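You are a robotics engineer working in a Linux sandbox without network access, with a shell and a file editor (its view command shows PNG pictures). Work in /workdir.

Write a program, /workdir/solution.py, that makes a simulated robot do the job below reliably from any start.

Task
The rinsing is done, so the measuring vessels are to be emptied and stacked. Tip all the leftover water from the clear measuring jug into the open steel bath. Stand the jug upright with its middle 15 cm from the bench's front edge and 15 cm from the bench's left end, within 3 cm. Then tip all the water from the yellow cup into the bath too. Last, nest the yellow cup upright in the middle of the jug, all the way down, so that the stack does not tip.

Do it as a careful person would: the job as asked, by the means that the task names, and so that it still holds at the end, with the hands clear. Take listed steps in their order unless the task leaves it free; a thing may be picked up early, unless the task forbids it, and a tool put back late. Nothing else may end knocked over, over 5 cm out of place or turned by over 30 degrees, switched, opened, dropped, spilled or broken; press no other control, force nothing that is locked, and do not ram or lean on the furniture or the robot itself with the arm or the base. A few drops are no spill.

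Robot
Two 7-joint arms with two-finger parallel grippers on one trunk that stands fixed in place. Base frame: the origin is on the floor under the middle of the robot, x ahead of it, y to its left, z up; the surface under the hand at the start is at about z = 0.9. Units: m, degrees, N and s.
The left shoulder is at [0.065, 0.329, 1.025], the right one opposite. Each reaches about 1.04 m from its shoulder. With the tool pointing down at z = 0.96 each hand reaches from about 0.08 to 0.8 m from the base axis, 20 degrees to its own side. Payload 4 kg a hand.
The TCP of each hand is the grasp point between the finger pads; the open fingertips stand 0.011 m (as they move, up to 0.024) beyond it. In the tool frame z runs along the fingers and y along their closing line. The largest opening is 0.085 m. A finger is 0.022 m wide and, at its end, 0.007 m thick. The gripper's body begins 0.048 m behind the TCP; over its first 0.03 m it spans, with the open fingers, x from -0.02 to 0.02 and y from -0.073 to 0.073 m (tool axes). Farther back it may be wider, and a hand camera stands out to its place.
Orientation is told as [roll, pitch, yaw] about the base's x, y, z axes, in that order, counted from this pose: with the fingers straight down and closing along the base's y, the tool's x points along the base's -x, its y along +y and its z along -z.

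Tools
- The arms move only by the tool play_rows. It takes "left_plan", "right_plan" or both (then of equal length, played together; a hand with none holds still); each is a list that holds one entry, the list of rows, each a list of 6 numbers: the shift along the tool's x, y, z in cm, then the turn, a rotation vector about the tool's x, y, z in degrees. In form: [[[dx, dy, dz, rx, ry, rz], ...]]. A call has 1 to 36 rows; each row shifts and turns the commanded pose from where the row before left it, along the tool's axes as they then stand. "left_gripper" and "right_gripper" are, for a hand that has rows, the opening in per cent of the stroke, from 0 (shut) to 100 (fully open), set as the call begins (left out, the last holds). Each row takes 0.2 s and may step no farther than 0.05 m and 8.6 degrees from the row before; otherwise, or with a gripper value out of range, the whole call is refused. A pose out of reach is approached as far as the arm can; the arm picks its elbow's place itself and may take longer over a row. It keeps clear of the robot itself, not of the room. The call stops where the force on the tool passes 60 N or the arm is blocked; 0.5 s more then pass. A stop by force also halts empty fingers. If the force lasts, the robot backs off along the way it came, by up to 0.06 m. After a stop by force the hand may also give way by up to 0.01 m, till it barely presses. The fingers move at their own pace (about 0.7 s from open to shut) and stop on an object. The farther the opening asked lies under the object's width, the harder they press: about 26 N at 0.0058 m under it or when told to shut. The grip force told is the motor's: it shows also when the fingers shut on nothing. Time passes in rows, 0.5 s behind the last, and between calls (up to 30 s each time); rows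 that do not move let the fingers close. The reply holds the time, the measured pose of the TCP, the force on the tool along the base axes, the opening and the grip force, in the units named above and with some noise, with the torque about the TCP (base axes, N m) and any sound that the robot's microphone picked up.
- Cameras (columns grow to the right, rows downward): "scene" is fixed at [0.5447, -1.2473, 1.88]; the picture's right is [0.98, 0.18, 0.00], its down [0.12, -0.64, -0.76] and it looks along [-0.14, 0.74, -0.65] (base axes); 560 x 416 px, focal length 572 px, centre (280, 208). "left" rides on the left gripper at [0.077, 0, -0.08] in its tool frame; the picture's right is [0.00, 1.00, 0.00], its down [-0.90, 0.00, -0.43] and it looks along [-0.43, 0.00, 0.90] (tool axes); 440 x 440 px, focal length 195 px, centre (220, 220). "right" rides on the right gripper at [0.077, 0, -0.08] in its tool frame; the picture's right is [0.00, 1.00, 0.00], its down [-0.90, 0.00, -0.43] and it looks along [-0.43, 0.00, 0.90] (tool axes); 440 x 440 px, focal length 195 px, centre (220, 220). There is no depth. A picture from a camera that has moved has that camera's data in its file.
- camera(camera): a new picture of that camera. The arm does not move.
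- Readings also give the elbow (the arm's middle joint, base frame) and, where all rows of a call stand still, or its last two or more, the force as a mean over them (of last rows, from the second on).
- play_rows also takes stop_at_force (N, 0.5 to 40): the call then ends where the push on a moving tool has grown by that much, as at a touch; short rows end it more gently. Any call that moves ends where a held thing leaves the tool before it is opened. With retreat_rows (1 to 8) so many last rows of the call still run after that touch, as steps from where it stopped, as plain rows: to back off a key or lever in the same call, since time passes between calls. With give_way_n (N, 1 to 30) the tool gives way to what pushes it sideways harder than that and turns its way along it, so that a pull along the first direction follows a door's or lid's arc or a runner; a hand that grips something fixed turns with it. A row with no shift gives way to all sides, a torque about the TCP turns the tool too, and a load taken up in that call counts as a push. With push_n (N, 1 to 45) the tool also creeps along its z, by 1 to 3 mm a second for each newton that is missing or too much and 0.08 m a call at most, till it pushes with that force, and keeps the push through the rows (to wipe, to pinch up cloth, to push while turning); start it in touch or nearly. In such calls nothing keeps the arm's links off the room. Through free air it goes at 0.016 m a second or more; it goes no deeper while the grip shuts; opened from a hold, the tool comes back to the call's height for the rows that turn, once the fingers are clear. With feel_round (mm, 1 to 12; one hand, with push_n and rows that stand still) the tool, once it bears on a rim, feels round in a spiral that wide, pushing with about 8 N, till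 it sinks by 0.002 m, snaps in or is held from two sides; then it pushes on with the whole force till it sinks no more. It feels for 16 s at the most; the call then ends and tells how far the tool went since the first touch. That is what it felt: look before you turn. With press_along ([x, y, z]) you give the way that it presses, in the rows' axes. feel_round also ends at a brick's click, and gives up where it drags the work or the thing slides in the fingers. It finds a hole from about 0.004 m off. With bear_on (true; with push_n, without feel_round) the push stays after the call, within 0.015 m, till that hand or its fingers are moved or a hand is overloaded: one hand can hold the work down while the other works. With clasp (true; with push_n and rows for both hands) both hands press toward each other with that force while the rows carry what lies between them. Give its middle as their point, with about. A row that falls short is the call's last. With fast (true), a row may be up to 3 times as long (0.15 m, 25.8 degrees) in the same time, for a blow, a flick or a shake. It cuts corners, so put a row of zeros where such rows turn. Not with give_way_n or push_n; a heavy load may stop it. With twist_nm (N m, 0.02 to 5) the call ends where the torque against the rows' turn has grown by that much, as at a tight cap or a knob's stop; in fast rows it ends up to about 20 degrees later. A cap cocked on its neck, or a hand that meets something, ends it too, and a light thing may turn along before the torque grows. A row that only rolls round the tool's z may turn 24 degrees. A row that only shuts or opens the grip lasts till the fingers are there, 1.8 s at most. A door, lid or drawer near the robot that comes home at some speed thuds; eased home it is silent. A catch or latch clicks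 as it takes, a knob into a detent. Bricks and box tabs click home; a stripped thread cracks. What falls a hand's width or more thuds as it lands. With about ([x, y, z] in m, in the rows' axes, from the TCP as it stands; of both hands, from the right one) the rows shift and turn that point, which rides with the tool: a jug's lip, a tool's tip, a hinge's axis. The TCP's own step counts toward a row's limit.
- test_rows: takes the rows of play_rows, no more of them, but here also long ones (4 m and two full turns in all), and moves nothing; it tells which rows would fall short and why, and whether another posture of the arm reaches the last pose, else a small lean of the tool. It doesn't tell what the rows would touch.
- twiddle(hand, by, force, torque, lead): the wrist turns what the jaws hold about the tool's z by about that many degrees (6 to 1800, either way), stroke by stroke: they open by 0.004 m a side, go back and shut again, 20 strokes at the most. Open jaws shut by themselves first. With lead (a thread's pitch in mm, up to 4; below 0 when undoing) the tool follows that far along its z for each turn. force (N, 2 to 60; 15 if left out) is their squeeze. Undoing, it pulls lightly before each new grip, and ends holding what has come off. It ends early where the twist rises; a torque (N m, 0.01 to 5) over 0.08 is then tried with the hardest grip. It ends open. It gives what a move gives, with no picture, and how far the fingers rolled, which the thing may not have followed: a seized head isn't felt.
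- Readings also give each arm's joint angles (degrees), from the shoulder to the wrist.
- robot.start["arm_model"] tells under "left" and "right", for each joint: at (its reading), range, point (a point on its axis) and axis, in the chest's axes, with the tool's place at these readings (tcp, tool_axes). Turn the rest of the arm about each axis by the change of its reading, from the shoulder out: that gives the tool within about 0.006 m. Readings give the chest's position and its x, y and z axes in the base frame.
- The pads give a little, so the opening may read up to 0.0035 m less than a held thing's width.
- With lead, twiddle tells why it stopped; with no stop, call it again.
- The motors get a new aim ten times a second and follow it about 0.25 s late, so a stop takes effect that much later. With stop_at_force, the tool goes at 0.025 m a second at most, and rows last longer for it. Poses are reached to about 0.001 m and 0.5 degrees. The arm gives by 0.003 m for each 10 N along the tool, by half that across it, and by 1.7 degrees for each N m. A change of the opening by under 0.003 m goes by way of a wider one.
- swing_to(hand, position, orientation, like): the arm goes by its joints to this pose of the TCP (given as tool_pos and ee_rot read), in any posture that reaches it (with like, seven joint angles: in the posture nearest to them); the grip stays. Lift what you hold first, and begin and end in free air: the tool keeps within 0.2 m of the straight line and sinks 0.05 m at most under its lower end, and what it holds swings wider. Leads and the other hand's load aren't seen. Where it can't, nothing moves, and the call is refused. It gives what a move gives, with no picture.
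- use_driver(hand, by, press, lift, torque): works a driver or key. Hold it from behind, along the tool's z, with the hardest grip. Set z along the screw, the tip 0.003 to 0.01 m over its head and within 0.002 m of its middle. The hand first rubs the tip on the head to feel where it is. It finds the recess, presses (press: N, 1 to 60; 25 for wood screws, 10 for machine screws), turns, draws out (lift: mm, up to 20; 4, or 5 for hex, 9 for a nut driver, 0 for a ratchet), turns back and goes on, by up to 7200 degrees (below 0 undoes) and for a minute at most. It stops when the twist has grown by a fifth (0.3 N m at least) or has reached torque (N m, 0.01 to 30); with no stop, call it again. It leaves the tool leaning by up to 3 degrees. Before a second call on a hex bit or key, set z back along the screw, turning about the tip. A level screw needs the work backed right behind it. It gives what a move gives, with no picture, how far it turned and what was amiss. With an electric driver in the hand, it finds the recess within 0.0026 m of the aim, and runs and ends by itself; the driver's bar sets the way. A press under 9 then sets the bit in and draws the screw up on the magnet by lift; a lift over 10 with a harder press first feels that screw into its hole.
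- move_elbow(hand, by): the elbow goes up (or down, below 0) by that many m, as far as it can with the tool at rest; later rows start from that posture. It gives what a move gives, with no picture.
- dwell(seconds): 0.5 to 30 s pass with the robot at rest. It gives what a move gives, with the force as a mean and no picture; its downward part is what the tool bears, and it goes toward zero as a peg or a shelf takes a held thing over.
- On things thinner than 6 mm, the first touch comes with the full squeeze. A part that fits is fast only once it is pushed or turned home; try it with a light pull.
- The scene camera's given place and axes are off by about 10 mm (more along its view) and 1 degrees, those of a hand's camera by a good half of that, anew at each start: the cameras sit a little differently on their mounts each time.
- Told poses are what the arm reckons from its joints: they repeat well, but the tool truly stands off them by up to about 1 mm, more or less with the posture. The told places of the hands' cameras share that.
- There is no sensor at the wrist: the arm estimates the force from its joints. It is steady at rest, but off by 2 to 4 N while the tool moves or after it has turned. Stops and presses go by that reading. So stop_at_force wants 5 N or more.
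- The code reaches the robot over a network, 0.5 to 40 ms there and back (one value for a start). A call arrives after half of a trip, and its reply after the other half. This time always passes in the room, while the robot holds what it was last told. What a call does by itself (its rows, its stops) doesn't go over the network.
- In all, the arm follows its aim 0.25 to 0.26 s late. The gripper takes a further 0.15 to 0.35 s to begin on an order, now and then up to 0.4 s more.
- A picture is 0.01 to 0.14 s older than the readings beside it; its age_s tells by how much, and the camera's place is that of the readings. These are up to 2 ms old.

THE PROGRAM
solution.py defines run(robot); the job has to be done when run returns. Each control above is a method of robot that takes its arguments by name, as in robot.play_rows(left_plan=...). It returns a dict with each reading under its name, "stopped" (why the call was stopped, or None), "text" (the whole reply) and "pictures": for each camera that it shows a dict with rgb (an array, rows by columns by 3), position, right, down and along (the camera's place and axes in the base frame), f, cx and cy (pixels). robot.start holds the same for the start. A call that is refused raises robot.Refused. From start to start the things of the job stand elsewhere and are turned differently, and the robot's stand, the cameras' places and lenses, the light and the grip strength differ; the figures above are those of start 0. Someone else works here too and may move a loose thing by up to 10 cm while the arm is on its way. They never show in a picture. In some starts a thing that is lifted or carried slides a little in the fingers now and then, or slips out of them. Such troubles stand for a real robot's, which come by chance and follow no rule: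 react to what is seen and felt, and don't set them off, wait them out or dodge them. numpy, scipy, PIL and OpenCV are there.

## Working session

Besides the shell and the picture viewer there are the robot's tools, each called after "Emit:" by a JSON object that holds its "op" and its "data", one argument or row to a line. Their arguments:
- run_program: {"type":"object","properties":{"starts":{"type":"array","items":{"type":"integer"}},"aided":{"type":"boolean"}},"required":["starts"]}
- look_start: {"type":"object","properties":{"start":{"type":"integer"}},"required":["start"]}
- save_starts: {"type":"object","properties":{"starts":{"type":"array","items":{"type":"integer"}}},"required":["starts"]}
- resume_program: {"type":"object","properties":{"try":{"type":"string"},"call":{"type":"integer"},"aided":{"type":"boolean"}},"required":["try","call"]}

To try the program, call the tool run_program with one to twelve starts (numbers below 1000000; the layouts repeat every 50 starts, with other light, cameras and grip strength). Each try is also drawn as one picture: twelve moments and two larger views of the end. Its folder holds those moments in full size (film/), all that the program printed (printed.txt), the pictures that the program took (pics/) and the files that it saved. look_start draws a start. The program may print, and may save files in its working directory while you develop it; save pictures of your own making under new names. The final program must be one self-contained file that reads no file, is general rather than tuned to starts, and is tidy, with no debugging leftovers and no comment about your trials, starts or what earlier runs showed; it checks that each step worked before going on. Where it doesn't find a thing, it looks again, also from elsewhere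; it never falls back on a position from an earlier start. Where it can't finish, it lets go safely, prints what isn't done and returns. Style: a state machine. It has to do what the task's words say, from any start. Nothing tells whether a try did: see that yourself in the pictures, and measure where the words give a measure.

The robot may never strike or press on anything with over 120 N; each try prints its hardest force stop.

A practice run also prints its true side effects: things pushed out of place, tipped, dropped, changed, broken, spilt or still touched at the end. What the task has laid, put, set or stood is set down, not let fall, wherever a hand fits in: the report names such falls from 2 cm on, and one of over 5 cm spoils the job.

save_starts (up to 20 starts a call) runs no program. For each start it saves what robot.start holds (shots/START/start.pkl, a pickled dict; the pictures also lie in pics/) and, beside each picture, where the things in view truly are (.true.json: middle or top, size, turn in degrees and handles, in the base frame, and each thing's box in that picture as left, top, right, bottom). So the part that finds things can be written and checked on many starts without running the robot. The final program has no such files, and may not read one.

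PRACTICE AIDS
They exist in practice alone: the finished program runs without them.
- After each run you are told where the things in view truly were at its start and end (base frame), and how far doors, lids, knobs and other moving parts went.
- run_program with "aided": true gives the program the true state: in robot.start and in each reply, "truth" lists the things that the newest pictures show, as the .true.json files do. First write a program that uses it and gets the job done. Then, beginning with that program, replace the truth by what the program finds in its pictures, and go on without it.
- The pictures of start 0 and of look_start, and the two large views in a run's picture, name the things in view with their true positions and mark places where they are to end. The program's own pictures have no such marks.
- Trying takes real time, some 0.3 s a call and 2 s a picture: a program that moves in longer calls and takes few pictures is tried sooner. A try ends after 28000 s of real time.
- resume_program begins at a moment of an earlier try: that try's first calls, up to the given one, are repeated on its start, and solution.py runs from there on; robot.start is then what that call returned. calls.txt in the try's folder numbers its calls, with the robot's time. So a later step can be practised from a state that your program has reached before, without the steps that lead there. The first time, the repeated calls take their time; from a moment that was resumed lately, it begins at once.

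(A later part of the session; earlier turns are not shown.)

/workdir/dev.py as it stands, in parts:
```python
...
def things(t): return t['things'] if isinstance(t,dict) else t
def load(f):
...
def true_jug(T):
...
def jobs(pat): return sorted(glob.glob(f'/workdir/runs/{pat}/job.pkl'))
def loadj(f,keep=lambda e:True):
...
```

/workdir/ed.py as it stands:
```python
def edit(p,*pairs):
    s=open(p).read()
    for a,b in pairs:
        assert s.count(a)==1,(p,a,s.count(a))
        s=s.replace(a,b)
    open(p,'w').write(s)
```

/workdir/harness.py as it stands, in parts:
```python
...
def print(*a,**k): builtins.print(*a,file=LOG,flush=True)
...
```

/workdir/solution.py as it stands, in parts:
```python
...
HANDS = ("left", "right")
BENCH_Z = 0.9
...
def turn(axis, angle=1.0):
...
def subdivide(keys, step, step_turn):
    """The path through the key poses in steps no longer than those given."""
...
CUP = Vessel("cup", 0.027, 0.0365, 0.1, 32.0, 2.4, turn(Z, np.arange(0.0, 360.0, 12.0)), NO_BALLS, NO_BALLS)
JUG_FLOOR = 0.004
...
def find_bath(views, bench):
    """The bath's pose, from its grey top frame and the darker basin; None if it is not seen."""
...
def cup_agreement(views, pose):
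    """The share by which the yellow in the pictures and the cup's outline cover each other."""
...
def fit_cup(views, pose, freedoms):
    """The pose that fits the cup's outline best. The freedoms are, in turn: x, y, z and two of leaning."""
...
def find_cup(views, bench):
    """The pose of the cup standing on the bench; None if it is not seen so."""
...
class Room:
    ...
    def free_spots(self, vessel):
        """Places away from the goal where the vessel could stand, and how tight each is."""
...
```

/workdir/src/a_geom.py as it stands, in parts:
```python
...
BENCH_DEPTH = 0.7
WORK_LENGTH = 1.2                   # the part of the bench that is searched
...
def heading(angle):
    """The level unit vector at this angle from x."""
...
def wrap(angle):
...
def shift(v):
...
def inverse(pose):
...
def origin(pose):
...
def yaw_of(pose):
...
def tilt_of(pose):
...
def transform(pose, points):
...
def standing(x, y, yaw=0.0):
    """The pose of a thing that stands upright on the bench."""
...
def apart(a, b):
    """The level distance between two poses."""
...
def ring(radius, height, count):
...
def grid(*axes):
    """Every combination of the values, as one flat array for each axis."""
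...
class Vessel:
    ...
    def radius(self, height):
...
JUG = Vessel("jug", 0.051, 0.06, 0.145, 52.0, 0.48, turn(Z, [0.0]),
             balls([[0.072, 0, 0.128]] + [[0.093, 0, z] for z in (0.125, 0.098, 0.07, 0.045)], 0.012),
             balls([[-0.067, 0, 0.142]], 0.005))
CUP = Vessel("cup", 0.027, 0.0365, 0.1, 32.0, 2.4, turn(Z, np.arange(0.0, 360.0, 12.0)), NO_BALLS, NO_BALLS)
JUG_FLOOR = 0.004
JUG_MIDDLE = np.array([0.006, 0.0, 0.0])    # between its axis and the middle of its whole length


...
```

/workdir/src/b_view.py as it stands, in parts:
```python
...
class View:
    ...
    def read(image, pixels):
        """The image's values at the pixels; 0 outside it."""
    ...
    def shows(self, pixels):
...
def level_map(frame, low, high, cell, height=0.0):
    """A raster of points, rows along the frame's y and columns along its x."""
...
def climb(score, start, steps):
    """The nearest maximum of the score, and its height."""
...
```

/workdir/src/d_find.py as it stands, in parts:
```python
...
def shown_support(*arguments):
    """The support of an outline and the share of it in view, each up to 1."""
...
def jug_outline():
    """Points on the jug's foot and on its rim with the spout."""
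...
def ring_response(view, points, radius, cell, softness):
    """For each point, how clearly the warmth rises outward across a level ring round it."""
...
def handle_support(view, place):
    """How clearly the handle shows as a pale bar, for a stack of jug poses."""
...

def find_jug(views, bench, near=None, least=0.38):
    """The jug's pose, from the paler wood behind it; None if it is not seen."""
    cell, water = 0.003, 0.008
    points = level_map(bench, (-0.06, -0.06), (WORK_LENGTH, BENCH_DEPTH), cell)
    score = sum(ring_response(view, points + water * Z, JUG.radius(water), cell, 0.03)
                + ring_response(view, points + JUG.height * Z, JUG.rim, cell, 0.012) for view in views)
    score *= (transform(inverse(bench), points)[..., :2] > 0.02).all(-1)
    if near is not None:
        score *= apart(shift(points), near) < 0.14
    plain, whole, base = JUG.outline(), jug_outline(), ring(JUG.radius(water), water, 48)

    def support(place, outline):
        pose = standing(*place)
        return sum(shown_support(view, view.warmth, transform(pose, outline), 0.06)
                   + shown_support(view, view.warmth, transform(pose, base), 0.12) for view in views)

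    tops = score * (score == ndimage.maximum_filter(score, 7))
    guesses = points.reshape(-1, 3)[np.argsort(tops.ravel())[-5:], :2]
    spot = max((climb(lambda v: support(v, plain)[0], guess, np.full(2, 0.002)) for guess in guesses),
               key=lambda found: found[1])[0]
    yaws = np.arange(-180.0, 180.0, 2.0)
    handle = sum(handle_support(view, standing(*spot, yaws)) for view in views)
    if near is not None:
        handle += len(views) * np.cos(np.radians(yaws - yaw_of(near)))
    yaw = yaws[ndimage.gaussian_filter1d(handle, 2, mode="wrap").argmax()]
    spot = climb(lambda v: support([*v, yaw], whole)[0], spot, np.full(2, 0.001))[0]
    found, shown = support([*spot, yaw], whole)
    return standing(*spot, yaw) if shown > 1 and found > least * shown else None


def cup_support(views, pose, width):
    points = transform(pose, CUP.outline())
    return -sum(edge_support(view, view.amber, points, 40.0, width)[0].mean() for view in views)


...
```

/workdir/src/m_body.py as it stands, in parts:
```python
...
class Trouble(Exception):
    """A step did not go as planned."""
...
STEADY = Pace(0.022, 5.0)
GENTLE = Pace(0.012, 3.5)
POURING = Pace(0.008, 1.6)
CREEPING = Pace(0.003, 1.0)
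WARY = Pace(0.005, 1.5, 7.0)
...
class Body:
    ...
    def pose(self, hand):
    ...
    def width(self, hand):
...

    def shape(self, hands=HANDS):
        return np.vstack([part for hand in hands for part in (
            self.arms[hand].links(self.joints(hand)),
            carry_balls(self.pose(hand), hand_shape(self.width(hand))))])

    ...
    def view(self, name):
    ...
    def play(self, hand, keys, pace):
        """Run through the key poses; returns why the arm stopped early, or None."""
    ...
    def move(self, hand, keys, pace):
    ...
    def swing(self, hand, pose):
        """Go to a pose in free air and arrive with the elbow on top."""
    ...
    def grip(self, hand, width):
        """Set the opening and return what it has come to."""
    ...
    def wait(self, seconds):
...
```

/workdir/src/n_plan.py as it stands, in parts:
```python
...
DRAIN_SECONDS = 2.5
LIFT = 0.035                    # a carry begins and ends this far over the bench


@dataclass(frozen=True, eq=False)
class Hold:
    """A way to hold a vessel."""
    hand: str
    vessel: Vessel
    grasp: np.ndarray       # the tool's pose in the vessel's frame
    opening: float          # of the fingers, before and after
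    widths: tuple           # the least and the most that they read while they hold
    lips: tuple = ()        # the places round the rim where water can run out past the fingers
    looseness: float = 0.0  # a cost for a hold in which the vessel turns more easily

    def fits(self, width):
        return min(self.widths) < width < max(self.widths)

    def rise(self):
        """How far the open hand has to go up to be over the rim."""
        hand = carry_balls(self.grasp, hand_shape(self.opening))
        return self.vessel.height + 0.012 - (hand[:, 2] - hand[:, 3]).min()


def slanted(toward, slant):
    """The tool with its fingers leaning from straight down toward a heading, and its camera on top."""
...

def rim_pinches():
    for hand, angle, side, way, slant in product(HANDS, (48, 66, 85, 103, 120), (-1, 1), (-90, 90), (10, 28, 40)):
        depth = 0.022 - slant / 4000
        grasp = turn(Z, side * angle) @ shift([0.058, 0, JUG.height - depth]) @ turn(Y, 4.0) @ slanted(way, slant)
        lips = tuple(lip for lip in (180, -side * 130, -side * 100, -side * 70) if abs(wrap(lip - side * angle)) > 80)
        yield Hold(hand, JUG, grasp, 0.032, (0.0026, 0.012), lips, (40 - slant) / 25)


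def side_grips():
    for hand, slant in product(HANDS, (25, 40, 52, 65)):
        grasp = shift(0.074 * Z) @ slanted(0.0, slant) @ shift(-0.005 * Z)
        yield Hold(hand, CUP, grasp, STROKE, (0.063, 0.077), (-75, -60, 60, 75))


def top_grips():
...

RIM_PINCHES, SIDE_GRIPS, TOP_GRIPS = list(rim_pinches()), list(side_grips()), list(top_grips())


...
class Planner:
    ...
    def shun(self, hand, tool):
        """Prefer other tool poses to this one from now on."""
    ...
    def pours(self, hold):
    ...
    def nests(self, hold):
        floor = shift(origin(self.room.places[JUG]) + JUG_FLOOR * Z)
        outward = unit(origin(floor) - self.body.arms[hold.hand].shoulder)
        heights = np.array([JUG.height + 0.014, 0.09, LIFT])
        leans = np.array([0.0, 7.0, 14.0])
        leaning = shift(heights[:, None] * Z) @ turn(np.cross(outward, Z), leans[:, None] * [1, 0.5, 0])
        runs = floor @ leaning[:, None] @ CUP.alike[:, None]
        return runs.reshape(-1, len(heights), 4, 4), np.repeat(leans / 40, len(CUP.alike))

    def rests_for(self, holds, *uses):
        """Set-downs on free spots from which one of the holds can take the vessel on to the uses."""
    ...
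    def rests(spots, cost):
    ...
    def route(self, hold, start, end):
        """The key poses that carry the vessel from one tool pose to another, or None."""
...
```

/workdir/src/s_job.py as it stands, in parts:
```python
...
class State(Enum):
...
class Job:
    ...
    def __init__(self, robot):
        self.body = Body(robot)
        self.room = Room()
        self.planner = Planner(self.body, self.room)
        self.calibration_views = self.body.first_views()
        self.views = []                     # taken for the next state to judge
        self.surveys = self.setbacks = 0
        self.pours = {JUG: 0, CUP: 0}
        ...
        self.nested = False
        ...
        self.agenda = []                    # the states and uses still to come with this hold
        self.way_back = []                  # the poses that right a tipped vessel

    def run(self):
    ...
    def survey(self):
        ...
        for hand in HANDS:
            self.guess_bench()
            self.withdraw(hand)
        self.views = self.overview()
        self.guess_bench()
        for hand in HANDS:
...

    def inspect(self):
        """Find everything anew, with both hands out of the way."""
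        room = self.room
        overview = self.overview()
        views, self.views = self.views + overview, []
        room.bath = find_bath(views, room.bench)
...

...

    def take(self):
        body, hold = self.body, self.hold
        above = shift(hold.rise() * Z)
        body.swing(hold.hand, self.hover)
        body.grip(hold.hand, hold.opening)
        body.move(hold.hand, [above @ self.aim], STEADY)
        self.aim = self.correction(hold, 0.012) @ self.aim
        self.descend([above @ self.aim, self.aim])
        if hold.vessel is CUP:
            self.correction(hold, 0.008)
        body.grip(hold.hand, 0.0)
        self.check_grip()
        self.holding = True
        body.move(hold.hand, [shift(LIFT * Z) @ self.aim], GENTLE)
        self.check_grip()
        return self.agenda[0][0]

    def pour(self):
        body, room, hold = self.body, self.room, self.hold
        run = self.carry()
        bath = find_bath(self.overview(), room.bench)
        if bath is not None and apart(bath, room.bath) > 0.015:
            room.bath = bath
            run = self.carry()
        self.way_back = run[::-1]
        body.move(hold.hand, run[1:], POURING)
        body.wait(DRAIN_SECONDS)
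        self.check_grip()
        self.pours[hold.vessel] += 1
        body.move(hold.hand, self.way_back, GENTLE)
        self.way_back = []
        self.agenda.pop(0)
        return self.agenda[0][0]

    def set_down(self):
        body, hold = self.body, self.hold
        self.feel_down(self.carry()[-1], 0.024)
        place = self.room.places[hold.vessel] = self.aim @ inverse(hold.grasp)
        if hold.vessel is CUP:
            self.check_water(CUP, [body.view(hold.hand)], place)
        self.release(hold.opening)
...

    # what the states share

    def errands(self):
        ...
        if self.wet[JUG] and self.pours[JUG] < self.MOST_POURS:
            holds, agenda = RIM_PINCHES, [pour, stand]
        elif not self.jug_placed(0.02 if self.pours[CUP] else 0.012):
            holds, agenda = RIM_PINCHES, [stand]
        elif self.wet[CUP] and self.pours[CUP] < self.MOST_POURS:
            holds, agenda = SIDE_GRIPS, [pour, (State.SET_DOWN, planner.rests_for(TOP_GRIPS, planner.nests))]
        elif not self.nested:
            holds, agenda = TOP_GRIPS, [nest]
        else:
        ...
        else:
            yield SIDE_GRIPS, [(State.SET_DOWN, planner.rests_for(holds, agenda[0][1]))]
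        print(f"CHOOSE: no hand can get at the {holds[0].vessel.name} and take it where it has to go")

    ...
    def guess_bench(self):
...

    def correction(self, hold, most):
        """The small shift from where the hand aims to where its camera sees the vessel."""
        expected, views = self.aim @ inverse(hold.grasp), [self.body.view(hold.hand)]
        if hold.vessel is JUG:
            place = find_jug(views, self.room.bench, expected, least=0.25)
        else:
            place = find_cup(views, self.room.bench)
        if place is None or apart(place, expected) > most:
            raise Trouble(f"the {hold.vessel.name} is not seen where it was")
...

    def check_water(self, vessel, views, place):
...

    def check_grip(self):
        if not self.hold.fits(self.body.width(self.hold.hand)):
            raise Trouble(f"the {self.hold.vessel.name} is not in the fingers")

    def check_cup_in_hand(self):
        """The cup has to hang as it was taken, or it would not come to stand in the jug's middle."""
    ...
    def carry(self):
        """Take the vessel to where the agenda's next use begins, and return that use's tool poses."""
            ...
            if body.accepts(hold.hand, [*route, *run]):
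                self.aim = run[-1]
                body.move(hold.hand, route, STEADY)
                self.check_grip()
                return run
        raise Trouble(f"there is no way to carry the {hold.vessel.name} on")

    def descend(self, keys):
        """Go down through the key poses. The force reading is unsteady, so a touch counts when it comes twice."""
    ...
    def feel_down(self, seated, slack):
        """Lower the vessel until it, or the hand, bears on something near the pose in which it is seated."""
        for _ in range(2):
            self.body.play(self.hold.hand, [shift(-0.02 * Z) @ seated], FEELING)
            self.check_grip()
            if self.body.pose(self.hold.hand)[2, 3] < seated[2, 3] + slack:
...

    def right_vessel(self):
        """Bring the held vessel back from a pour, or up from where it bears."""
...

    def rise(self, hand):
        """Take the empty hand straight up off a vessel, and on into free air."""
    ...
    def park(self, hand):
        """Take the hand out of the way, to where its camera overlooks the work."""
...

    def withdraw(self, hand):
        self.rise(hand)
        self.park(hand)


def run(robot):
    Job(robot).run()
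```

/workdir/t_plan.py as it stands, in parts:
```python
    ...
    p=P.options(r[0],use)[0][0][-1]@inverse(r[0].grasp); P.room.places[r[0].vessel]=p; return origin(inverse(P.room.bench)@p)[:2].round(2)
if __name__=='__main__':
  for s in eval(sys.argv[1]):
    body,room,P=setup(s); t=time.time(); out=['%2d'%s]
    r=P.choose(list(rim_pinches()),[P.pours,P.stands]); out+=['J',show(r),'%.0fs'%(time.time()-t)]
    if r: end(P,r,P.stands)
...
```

View /workdir/my/a.png

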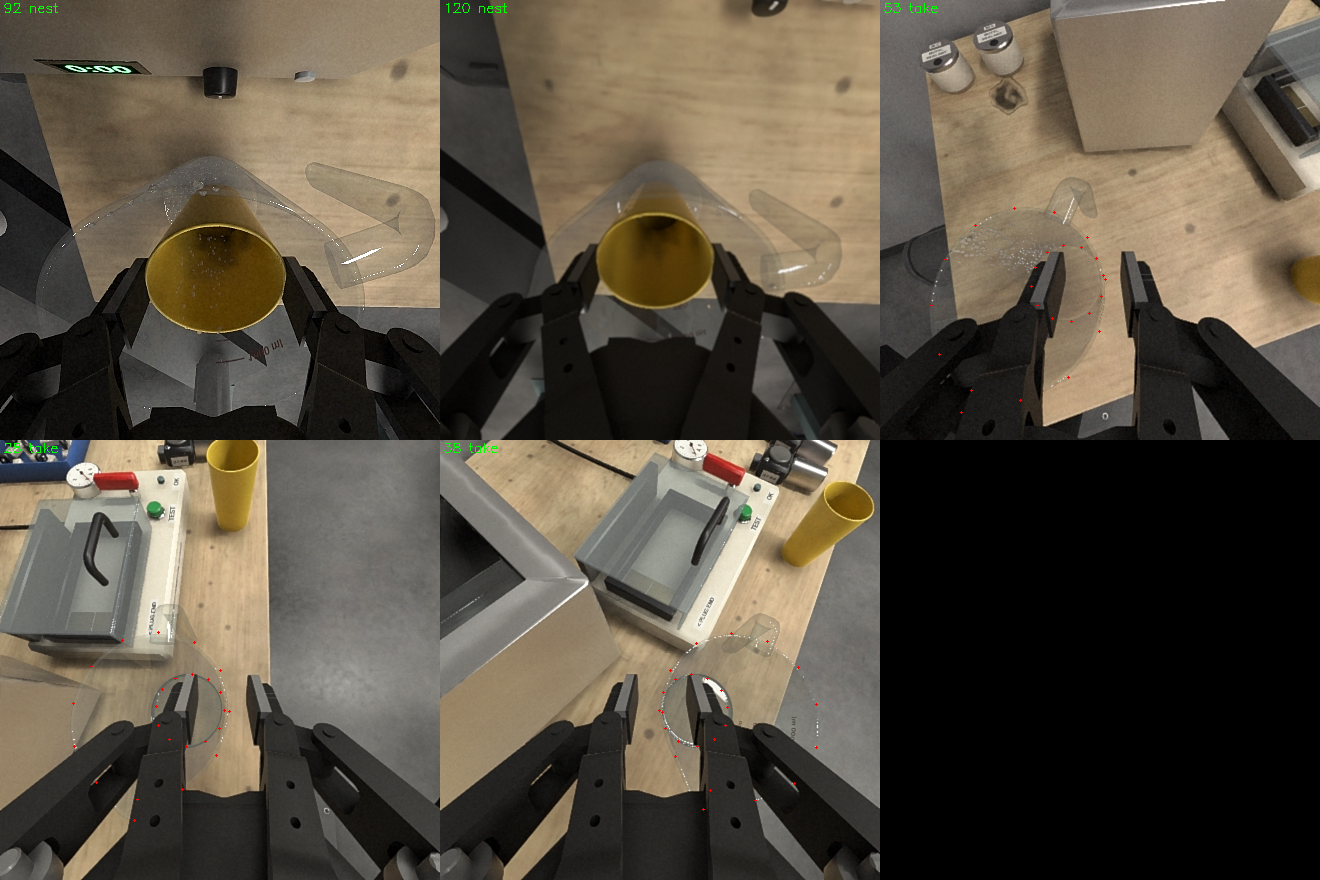

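```bash
cd /workdir && cat > t_pre.py <<'E'
from dev import *
from multiprocessing import Pool
def one(f):
    V,B=loadj(f); out=[]
    for v in V:
        if v.tag=='take' and v.e['hold'][1]=='jug' and v.e['widths'][v.e['hold'][0]]>.02 and v.camera.name==v.e['hold'][0]:
            h,_,g=v.e['hold']; ex=v.e['tools'][h]@inverse(g); ex[2,3]=.9; p=true_jug(v.T)
            q=find_jug([v],B,ex,least=0.0)
            sup=lambda pose:shown_support(v, v.warmth, transform(pose, jug_outline()), 0.06)+shown_support(v, v.warmth, transform(pose, ring(JUG.radius(.008), .008, 48)), 0.12)
            out.append('%s:%d ex%.0f/%.0f %s'%(f.split('/')[-2].replace('start',''),v.n,1000*apart(ex,p),wrap(yaw_of(ex)-yaw_of(p)),None if q is None else 'e%.0f q%.2f s%.2f'%(1000*apart(q,p),sup(q)[0]/sup(q)[1],sup(q)[1])))
    return out
if __name__=='__main__':
    print(*sum(Pool(4).map(one,jobs(sys.argv[1])),[]),sep=' | ')
E
nproc; time python t_pre.py '01[13]*'
```

```text
2
011_12:28 ex2/1 e2 q0.80 s1.29 | 011_13:28 ex2/3 e1 q0.88 s1.21 | 011_14:28 ex2/1 e4 q0.79 s1.10 | 011_15:28 ex2/1 e2 q0.78 s1.05 | 011_16:28 ex5/-1 e2 q0.94 s1.19 | 011_17:28 ex2/-1 e2 q0.81 s1.24 | 011_17:53 ex3/0 e1 q0.59 s1.38 | 011_18:28 ex2/-1 e1 q0.97 s1.10 | 011_19:28 ex3/1 e1 q0.94 s1.25 | 011_20:28 ex1/-1 e4 q0.73 s1.34 | 011_21:28 ex1/1 e1 q0.98 s1.26 | 011_22:28 ex1/1 e1 q0.92 s1.25 | 011_24:28 ex2/-1 e3 q0.94 s1.38 | 013_14:28 ex2/1 e111 q0.18 s1.92 | 013_23:28 ex1/-1 e4 q0.80 s1.36 | 013_25:28 ex2/-1 None | 013_25:53 ex5/-2 e122 q0.29 s1.57 | 013_25:63 ex6/-4 e2 q0.72 s1.08 | 013_25:79 ex3/-3 None | 013_26:28 ex1/2 e50 q0.29 s1.43 | 013_27:28 ex2/1 e4 q0.83 s1.35 | 013_28:28 ex0/-3 e2 q0.87 s1.29 | 013_28:38 ex4/-3 e1 q0.82 s1.36 | 013_28:48 ex4/-5 e2 q0.87 s1.25 | 013_29:28 ex2/-1 e2 q0.98 s1.23 | 013_30:28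 ex2/-3 e0 q0.95 s1.07 | 013_31:28 ex2/1 e2 q0.88 s1.09 | 013_32:28 ex4/1 None | 013_32:52 ex4/-3 None | 013_33:28 ex0/0 e1 q0.93 s1.01 | 013_34:28 ex2/-1 e4 q0.78 s1.32 | 013_34:54 ex2/-4 e1 q0.42 s1.16
real	0m14.791s
user	0m26.188s
sys	0m2.124s
```

```bash
cd /workdir && python - <<'E'
from ed import edit
s=open('src/d_find.py').read()
a=s.index('def find_jug('); b=s.index('def cup_support')
s=s[:a]+'''def jug_support(views, pose, outline):
    base = ring(JUG.radius(WATER_LEVEL), WATER_LEVEL, 48)
    return sum(shown_support(view, view.warmth, transform(pose, outline), 0.06)
               + shown_support(view, view.warmth, transform(pose, base), 0.12) for view in views)


def fit_jug(views, near, least):
    """The jug's pose within about a centimetre of this one; None if less than that share of its outline shows."""
    outline, yaw = jug_outline(), yaw_of(near)

    def support(spot):
        return jug_support(views, standing(*spot, yaw), outline)

    steps = np.linspace(-0.008, 0.008, 9)
    guess = max(origin(near)[:2] + np.transpose(grid(steps, steps)), key=lambda v: support(v)[0])
    spot = climb(lambda v: support(v)[0], guess, np.full(2, 0.001))[0]
    found, shown = support(spot)
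    return standing(*spot, yaw) if shown > 0.5 and found > least * shown else None


def find_jug(views, bench, near=None):
    """The jug's pose, from the paler wood behind it; None if it is not seen."""
    cell = 0.003
    points = level_map(bench, (-0.06, -0.06), (WORK_LENGTH, BENCH_DEPTH), cell)
    score = sum(ring_response(view, points + WATER_LEVEL * Z, JUG.radius(WATER_LEVEL), cell, 0.03)
                + ring_response(view, points + JUG.height * Z, JUG.rim, cell, 0.012) for view in views)
    score *= (transform(inverse(bench), points)[..., :2] > 0.02).all(-1)
    if near is not None:
        score *= apart(shift(points), near) < 0.14
    tops = score * (score == ndimage.maximum_filter(score, 7))
    guesses = points.reshape(-1, 3)[np.argsort(tops.ravel())[-5:], :2]
    spot = max((climb(lambda v: jug_support(views, standing(*v), JUG.outline())[0], guess, np.full(2, 0.002))
                for guess in guesses), key=lambda found: found[1])[0]
    yaws = np.arange(-180.0, 180.0, 2.0)
    handle = sum(handle_support(view, standing(*spot, yaws)) for view in views)
    if near is not None:
        handle += len(views) * np.cos(np.radians(yaws - yaw_of(near)))
    yaw = yaws[ndimage.gaussian_filter1d(handle, 2, mode="wrap").argmax()]
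    return fit_jug(views, standing(*spot, yaw), 0.38)


'''+s[b:]
open('src/d_find.py','w').write(s)
edit('src/a_geom.py',('JUG_FLOOR = 0.004\n','JUG_FLOOR = 0.004\nWATER_LEVEL = 0.008\n'))
E
cat > t_pre.py <<'E'
from dev import *
from multiprocessing import Pool
def one(f):
    V,B=loadj(f,lambda e:e['tag']=='take'); out=[]; rng=np.random.default_rng(1)
    for v in V:
        if v.e['hold'][1]=='jug' and v.e['widths'][v.e['hold'][0]]>.02 and v.camera.name==v.e['hold'][0]:
            h,_,g=v.e['hold']; ex=v.e['tools'][h]@inverse(g); ex[2,3]=.9; p=true_jug(v.T)
            q=fit_jug([v],ex,-1); Q=lambda q:0 if q is None else np.divide(*jug_support([v],q,jug_outline()))
            neg=[Q(fit_jug([v],shift(rng.uniform(.025,.1)*heading(rng.uniform(0,360)))@ex,-1)) for _ in range(12)]
            out.append((1000*apart(ex,p),1000*apart(q,p),Q(q),jug_support([v],q,jug_outline())[1],*neg))
    return out
if __name__=='__main__':
    r=np.array(sum(Pool(2).map(one,jobs(sys.argv[1])),[])); print('ex',np.sort(r[:,0]).round()[-8:],'err',np.sort(r[:,1]).round()[-8:],'q',np.sort(r[:,2]).round(2)[:12],'s',r[:,3].min(),'neg',np.percentile(r[:,4:],[50,90,97,99,100]).round(2))
E
python t_pre.py '0[01][9013]*'
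```

```text
ex [ 4.  5.  5.  6. 21. 24. 25. 49.] err [ 4.  4.  4.  4.  4. 16. 29. 47.] q [0.1  0.26 0.37 0.4  0.4  0.48 0.51 0.51 0.56 0.57 0.59 0.62] s 0.75 neg [0.16 0.32 0.43 0.5  0.99]
```

```bash
cd /workdir && cat > t_x.py <<'E'
from dev import *
for f in jobs('0[01][9013]*'):
    d=pickle.load(open(f,'rb')); T={}
    for e in d['log']:
        T.update({t['name']:t for t in things(e['truth'] or [])})
        if e['tag']=='take' and e['hold'][1]=='jug' and e['widths'][e['hold'][0]]>.02 and e['name']==e['hold'][0]:
            h,_,g=e['hold']; ex=e['tools'][h]@inverse(g)
            if apart(ex,true_jug(T))>.01: print(f,e['n'],origin(ex),tilt_of(ex),origin(true_jug(T)))
E
python t_x.py
```

```text
/workdir/runs/009_start0/job.pkl 24 [ 0.4323 -0.3298  1.0621] 11.91081553306369 [ 0.407 -0.327  0.9  ]
/workdir/runs/009_start0/job.pkl 104 [ 0.3767 -0.205   1.052 ] 0.15964368076222685 [ 0.3986 -0.2486  0.9   ]
/workdir/runs/010_start10/job.pkl 24 [0.5767 0.2302 1.0383] 11.938430400577099 [0.5974 0.2246 0.9   ]
/workdir/runs/010_start8/job.pkl 24 [0.5013 0.0746 1.0518] 12.099836155081737 [0.5204 0.0606 0.9   ]
```

```bash
cd /workdir && python - <<'E'
from ed import edit
s=open('src/n_plan.py').read()
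a=s.index('def rim_pinches'); b=s.index('def side_grips')
s=s[:a]+'''def rim_pinches(opening, *styles):
    """Pinches of the jug's wall; a style is a slant, the TCP's depth under the rim and a looseness."""
    for hand, angle, side, way, style in product(HANDS, (48, 66, 85, 103, 120), (-1, 1), (-1, 1), styles):
        slant, depth, looseness = style
        place = [0.0565, way * 0.004 * slant * depth, JUG.height - depth]
        grasp = turn(Z, side * angle) @ shift(place) @ turn(Y, 4.0) @ slanted(90 * way, slant)
        lips = tuple(lip for lip in (180, -side * 130, -side * 100, -side * 70) if abs(wrap(lip - side * angle)) > 80)
        yield Hold(hand, JUG, grasp, opening, (0.0045, 0.015), lips, looseness)


'''+s[b:]
open('src/n_plan.py','w').write(s)
edit('src/n_plan.py',
('RIM_PINCHES, SIDE_GRIPS, TOP_GRIPS = list(rim_pinches()), list(side_grips()), list(top_grips())\n',
'''RIM_PINCHES = list(rim_pinches(0.04, (15, 0.035, 0.3), (28, 0.03, 0.0), (40, 0.022, 0.1)))
SHALLOW_PINCHES = list(rim_pinches(0.03, (28, 0.012, 0.0)))     # these stay over a nested cup
SIDE_GRIPS, TOP_GRIPS = list(side_grips()), list(top_grips())
'''),
('''over the bench

''','''over the bench
NEST_PAUSE = 0.06               # this far over the jug's floor the cup is still in full view

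'''),
('[JUG.height + 0.014, 0.09, LIFT]','[JUG.height + 0.014, 0.11, NEST_PAUSE]'),
('they read while they hold','they read in a firm hold'))
edit('src/m_body.py',
('''    def shape(self, hands=HANDS):''','''    def has_something(self, hand):
        """Whether fingers that were told to shut are kept apart."""
        return self.width(hand) > 0.0015

    def shape(self, hands=HANDS):'''))
s=open('src/s_job.py').read()
a=s.index('    def take(self)'); b=s.index('    # what the states share')
s=s[:a]+'''    def take(self):
        body, hold = self.body, self.hold
        above = shift(hold.rise() * Z)
        body.swing(hold.hand, self.hover)
        body.grip(hold.hand, hold.opening)
        body.move(hold.hand, [above @ self.aim], STEADY)
        self.aim = self.correction(0.012) @ self.aim
        self.descend([above @ self.aim, self.aim])
        if hold.vessel is CUP:
            self.correction(0.008)
        body.grip(hold.hand, 0.0)
        self.check_firm()
        self.holding, self.ways_back = True, []
        body.move(hold.hand, [shift(LIFT * Z) @ self.aim], GENTLE)
        self.check_firm()
        return self.agenda[0][0]

    def pour(self):
        body, room, hold = self.body, self.room, self.hold
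        run = self.carry()
        bath = find_bath(self.overview(), room.bench)
        if bath is not None and apart(bath, room.bath) > 0.015:
            room.bath = bath
            run = self.carry()
        self.check_firm()
        body.move(hold.hand, run[1:], POURING)
        body.wait(DRAIN_SECONDS)
        self.check_held()
        self.pours[hold.vessel] += 1
        self.go_back()
        self.agenda.pop(0)
        return self.agenda[0][0]

    def set_down(self):
        hold = self.hold
        self.feel_down(self.carry()[-1], 0.028)
        place = self.room.places[hold.vessel] = self.aim @ inverse(hold.grasp)
        if hold.vessel is CUP:
            self.check_water(CUP, [self.body.view(hold.hand)], place)
        self.leave()
        return State.CHECK_STACK if self.nested else State.INSPECT

    def nest(self):
        body, room, hold = self.body, self.room, self.hold
        run = self.carry()
        jug = find_jug([body.view(name) for name in body.cameras if name != hold.hand], room.bench, room.places[JUG])
        if jug is not None and apart(jug, room.places[JUG]) > 0.012:
            raise Trouble("the jug is not where it was")
        self.descend(run[1:])
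        self.check_cup_in_hand()
        self.feel_down(shift(-NEST_PAUSE * Z) @ run[-1], 0.017)
        self.leave()
        return State.CHECK_STACK

    def check_stack(self):
        """The cup has to stand on the jug's floor, in its middle."""
        from_above, views = self.views, self.views + self.overview()
        jug = find_jug(views, self.room.bench, self.room.places[JUG])
        floor = (self.room.places[JUG] if jug is None else jug) @ shift(JUG_FLOOR * Z)
        cup = fit_cup(views, floor, 3)
        self.nested = (cup_agreement(from_above, cup) > 0.75 and apart(cup, floor) < 0.014
                       and abs(cup[2, 3] - floor[2, 3]) < 0.008)
        if not self.nested:
            raise Trouble("the cup does not stand in the middle of the jug")
        return State.INSPECT

    def recover(self):
        """Put down what is still held, else clear the hand; then look again."""
        hold = self.hold
        if hold is None:
            self.setbacks += 2
            return State.SURVEY
        self.planner.shun(hold.hand, self.aim)
        if self.holding and self.body.has_something(hold.hand):
            self.go_back()
            self.agenda = [(State.SET_DOWN, self.planner.rests(*self.room.free_spots(hold.vessel)))]
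            return State.SET_DOWN
        self.leave()
        return State.INSPECT

    def let_go(self):
        """Take what is held back to where it came from, lower it until it bears, and clear the hand."""
        if self.holding:
            with suppress(Trouble):
                while self.ways_back:
                    self.go_back()
            with suppress(Trouble):
                lowered = self.body.pose(self.hold.hand)
                lowered[2, 3] = BENCH_Z + self.hold.grasp[2, 3] - 0.02
                self.body.play(self.hold.hand, [lowered], WARY)
        if self.hold is not None:
            with suppress(Trouble):
                self.leave()
        return State.END

'''+s[b:]
a=s.index('    def right_vessel'); b=s.index('    def rise(')
s=s[:a]+'''    def go_back(self):
        """Take the held vessel back to where the last stretch of its way began."""
        if self.ways_back:
            way = subdivide(self.ways_back[-1], GENTLE.step, GENTLE.turn)
            here = np.abs(way - self.body.pose(self.hold.hand)).sum((1, 2)).argmin()
            self.body.move(self.hold.hand, way[here:], GENTLE)
            self.ways_back.pop()

    def release(self):
        """Open the fingers. In the jug's mouth they open only for a moment, or the hand would jam there."""
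        body, hand = self.body, self.hold.hand
        tool = body.pose(hand)
        if (self.hold.vessel is CUP and apart(tool, self.room.places[JUG]) < JUG.rim
                and tool[2, 3] < BENCH_Z + JUG.height):
            body.move(hand, [shift(0.002 * Z) @ tool], GENTLE)
            body.grip(hand, 2 * CUP.rim + 0.008)
            self.holding = False
            body.grip(hand, 2 * CUP.rim + 0.001)
            body.move(hand, [shift(0.028 * Z) @ tool], CREEPING)
        else:
            body.grip(hand, self.hold.opening)
            self.holding = False

    def leave(self):
        """Let go, take a picture from above, and clear the hand."""
        hand = self.hold.hand
        self.release()
        self.rise(hand)
        self.views = [self.body.view(hand)]
        self.park(hand)

'''+s[b:]
open('src/s_job.py','w').write(s)
edit('src/s_job.py',
('        self.way_back = []                  # the poses that right a tipped vessel\n','        self.ways_back = []                 # the stretches of the held vessel\'s way, each in reverse\n'),
('''            self.guess_bench()
            self.withdraw(hand)
''','''            self.guess_bench()
            self.rise(hand)
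            self.park(hand)
'''),
('''        room = self.room
        overview = self.overview()
''','''        room, self.hold = self.room, None
        overview = self.overview()
'''),
('''

    def withdraw(self, hand):
        self.rise(hand)
        self.park(hand)
''','\n'),
('holds, agenda = RIM_PINCHES, [stand]','holds, agenda = SHALLOW_PINCHES if self.nested else RIM_PINCHES, [stand]'),
('''        else:
            yield SIDE_GRIPS, [(State.SET_DOWN, planner.rests_for(holds''','''        elif not self.nested:
            yield SIDE_GRIPS, [(State.SET_DOWN, planner.rests_for(holds'''),
('''    def correction(self, hold, most):
        """The small shift from where the hand aims to where its camera sees the vessel."""
        expected, views = self.aim @ inverse(hold.grasp), [self.body.view(hold.hand)]
        if hold.vessel is JUG:
            place = find_jug(views, self.room.bench, expected, least=0.25)
        else:
            place = find_cup(views, self.room.bench)
''','''    def correction(self, most):
        """The small shift from where the hand aims to where the vessel is seen now."""
        hold = self.hold
        expected = self.aim @ inverse(hold.grasp)
        if hold.vessel is JUG:
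            place = fit_jug(self.overview(), expected, 0.33)
        else:
            place = find_cup([self.body.view(hold.hand)], self.room.bench)
'''),
('''    def check_grip(self):
        if not self.hold.fits(self.body.width(self.hold.hand)):
            raise Trouble(f"the {self.hold.vessel.name} is not in the fingers")
''','''    def check_held(self):
        if not self.body.has_something(self.hold.hand):
            raise Trouble(f"the {self.hold.vessel.name} is not in the fingers")

    def check_firm(self):
        if not self.hold.fits(self.body.width(self.hold.hand)):
            raise Trouble(f"the {self.hold.vessel.name} is not firmly in the fingers")
'''),
('''                self.aim = run[-1]
                body.move(hold.hand, route, STEADY)
                self.check_grip()
''','''                self.aim = run[-1]
                self.ways_back.append([*route[::-1], body.pose(hold.hand)])
                body.move(hold.hand, route, STEADY)
                self.ways_back.append(run[::-1])
                self.check_held()
'''),
('''FEELING)
            self.check_grip()''','''FEELING)
            self.check_held()'''))
edit('t_plan.py',('list(rim_pinches())','RIM_PINCHES'))
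E
cat src/*.py harness.py > solution.py; python -c "import solution"; (python t_plan.py 'range(0,40,2)' > my/p0.txt &  python t_plan.py 'range(1,40,2)' > my/p1.txt; wait); sort -n my/p0.txt my/p1.txt | cut -c1-22 | paste - - - - - ; grep -c 'NONE\|relay' my/p0.txt my/p1.txt
```

```text
 0 J r a-123 s28 2s | 	 1 J l a -82 s28 2s | 	 2 J l a  62 s40 2s | 	 3 J l a  81 s40 2s | 	 4 J l a-100 s28 2s | 
 5 J l a -99 s40 2s | 	 6 J l a -99 s40 2s | 	 7 J l a -82 s28 2s | 	 8 J l a 100 s28 2s | 	 9 J l a -82 s28 3s | 
10 J l a  99 s40 1s | 	11 J l a -99 s40 2s | 	12 J l a -82 s28 2s | 	13 J l a -63 s28 2s | 	14 J l a -82 s28 2s | 
15 J l a -62 s40 2s | 	16 J l a -45 s28 1s | 	17 J l a 100 s28 3s | 	18 J l a -62 s40 1s | 	19 J l a -82 s28 2s | 
20 J l a 100 s28 2s | 	21 J l a-100 s28 2s | 	22 J l a-100 s28 2s | 	23 J l a -82 s28 2s | 	24 J l a -81 s40 2s | 
25 J l a -62 s40 2s | 	26 J r a  51 s28 2s | 	27 J l a -82 s28 2s | 	28 J l a 117 s28 1s | 	29 J l a -99 s40 1s | 
30 J l a -62 s40 2s | 	31 J l a-100 s28 2s | 	32 J l a -99 s40 2s | 	33 J l a -82 s28 1s | 	34 J l a-100 s28 2s | 
35 J l a -82 s28 2s | 	36 J l a -45 s28 2s | 	37 J r a  51 s28 2s | 	38 J l a -82 s28 2s | 	39 J l a-117 s28 2s | 
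my/p0.txt:0
my/p1.txt:0
```

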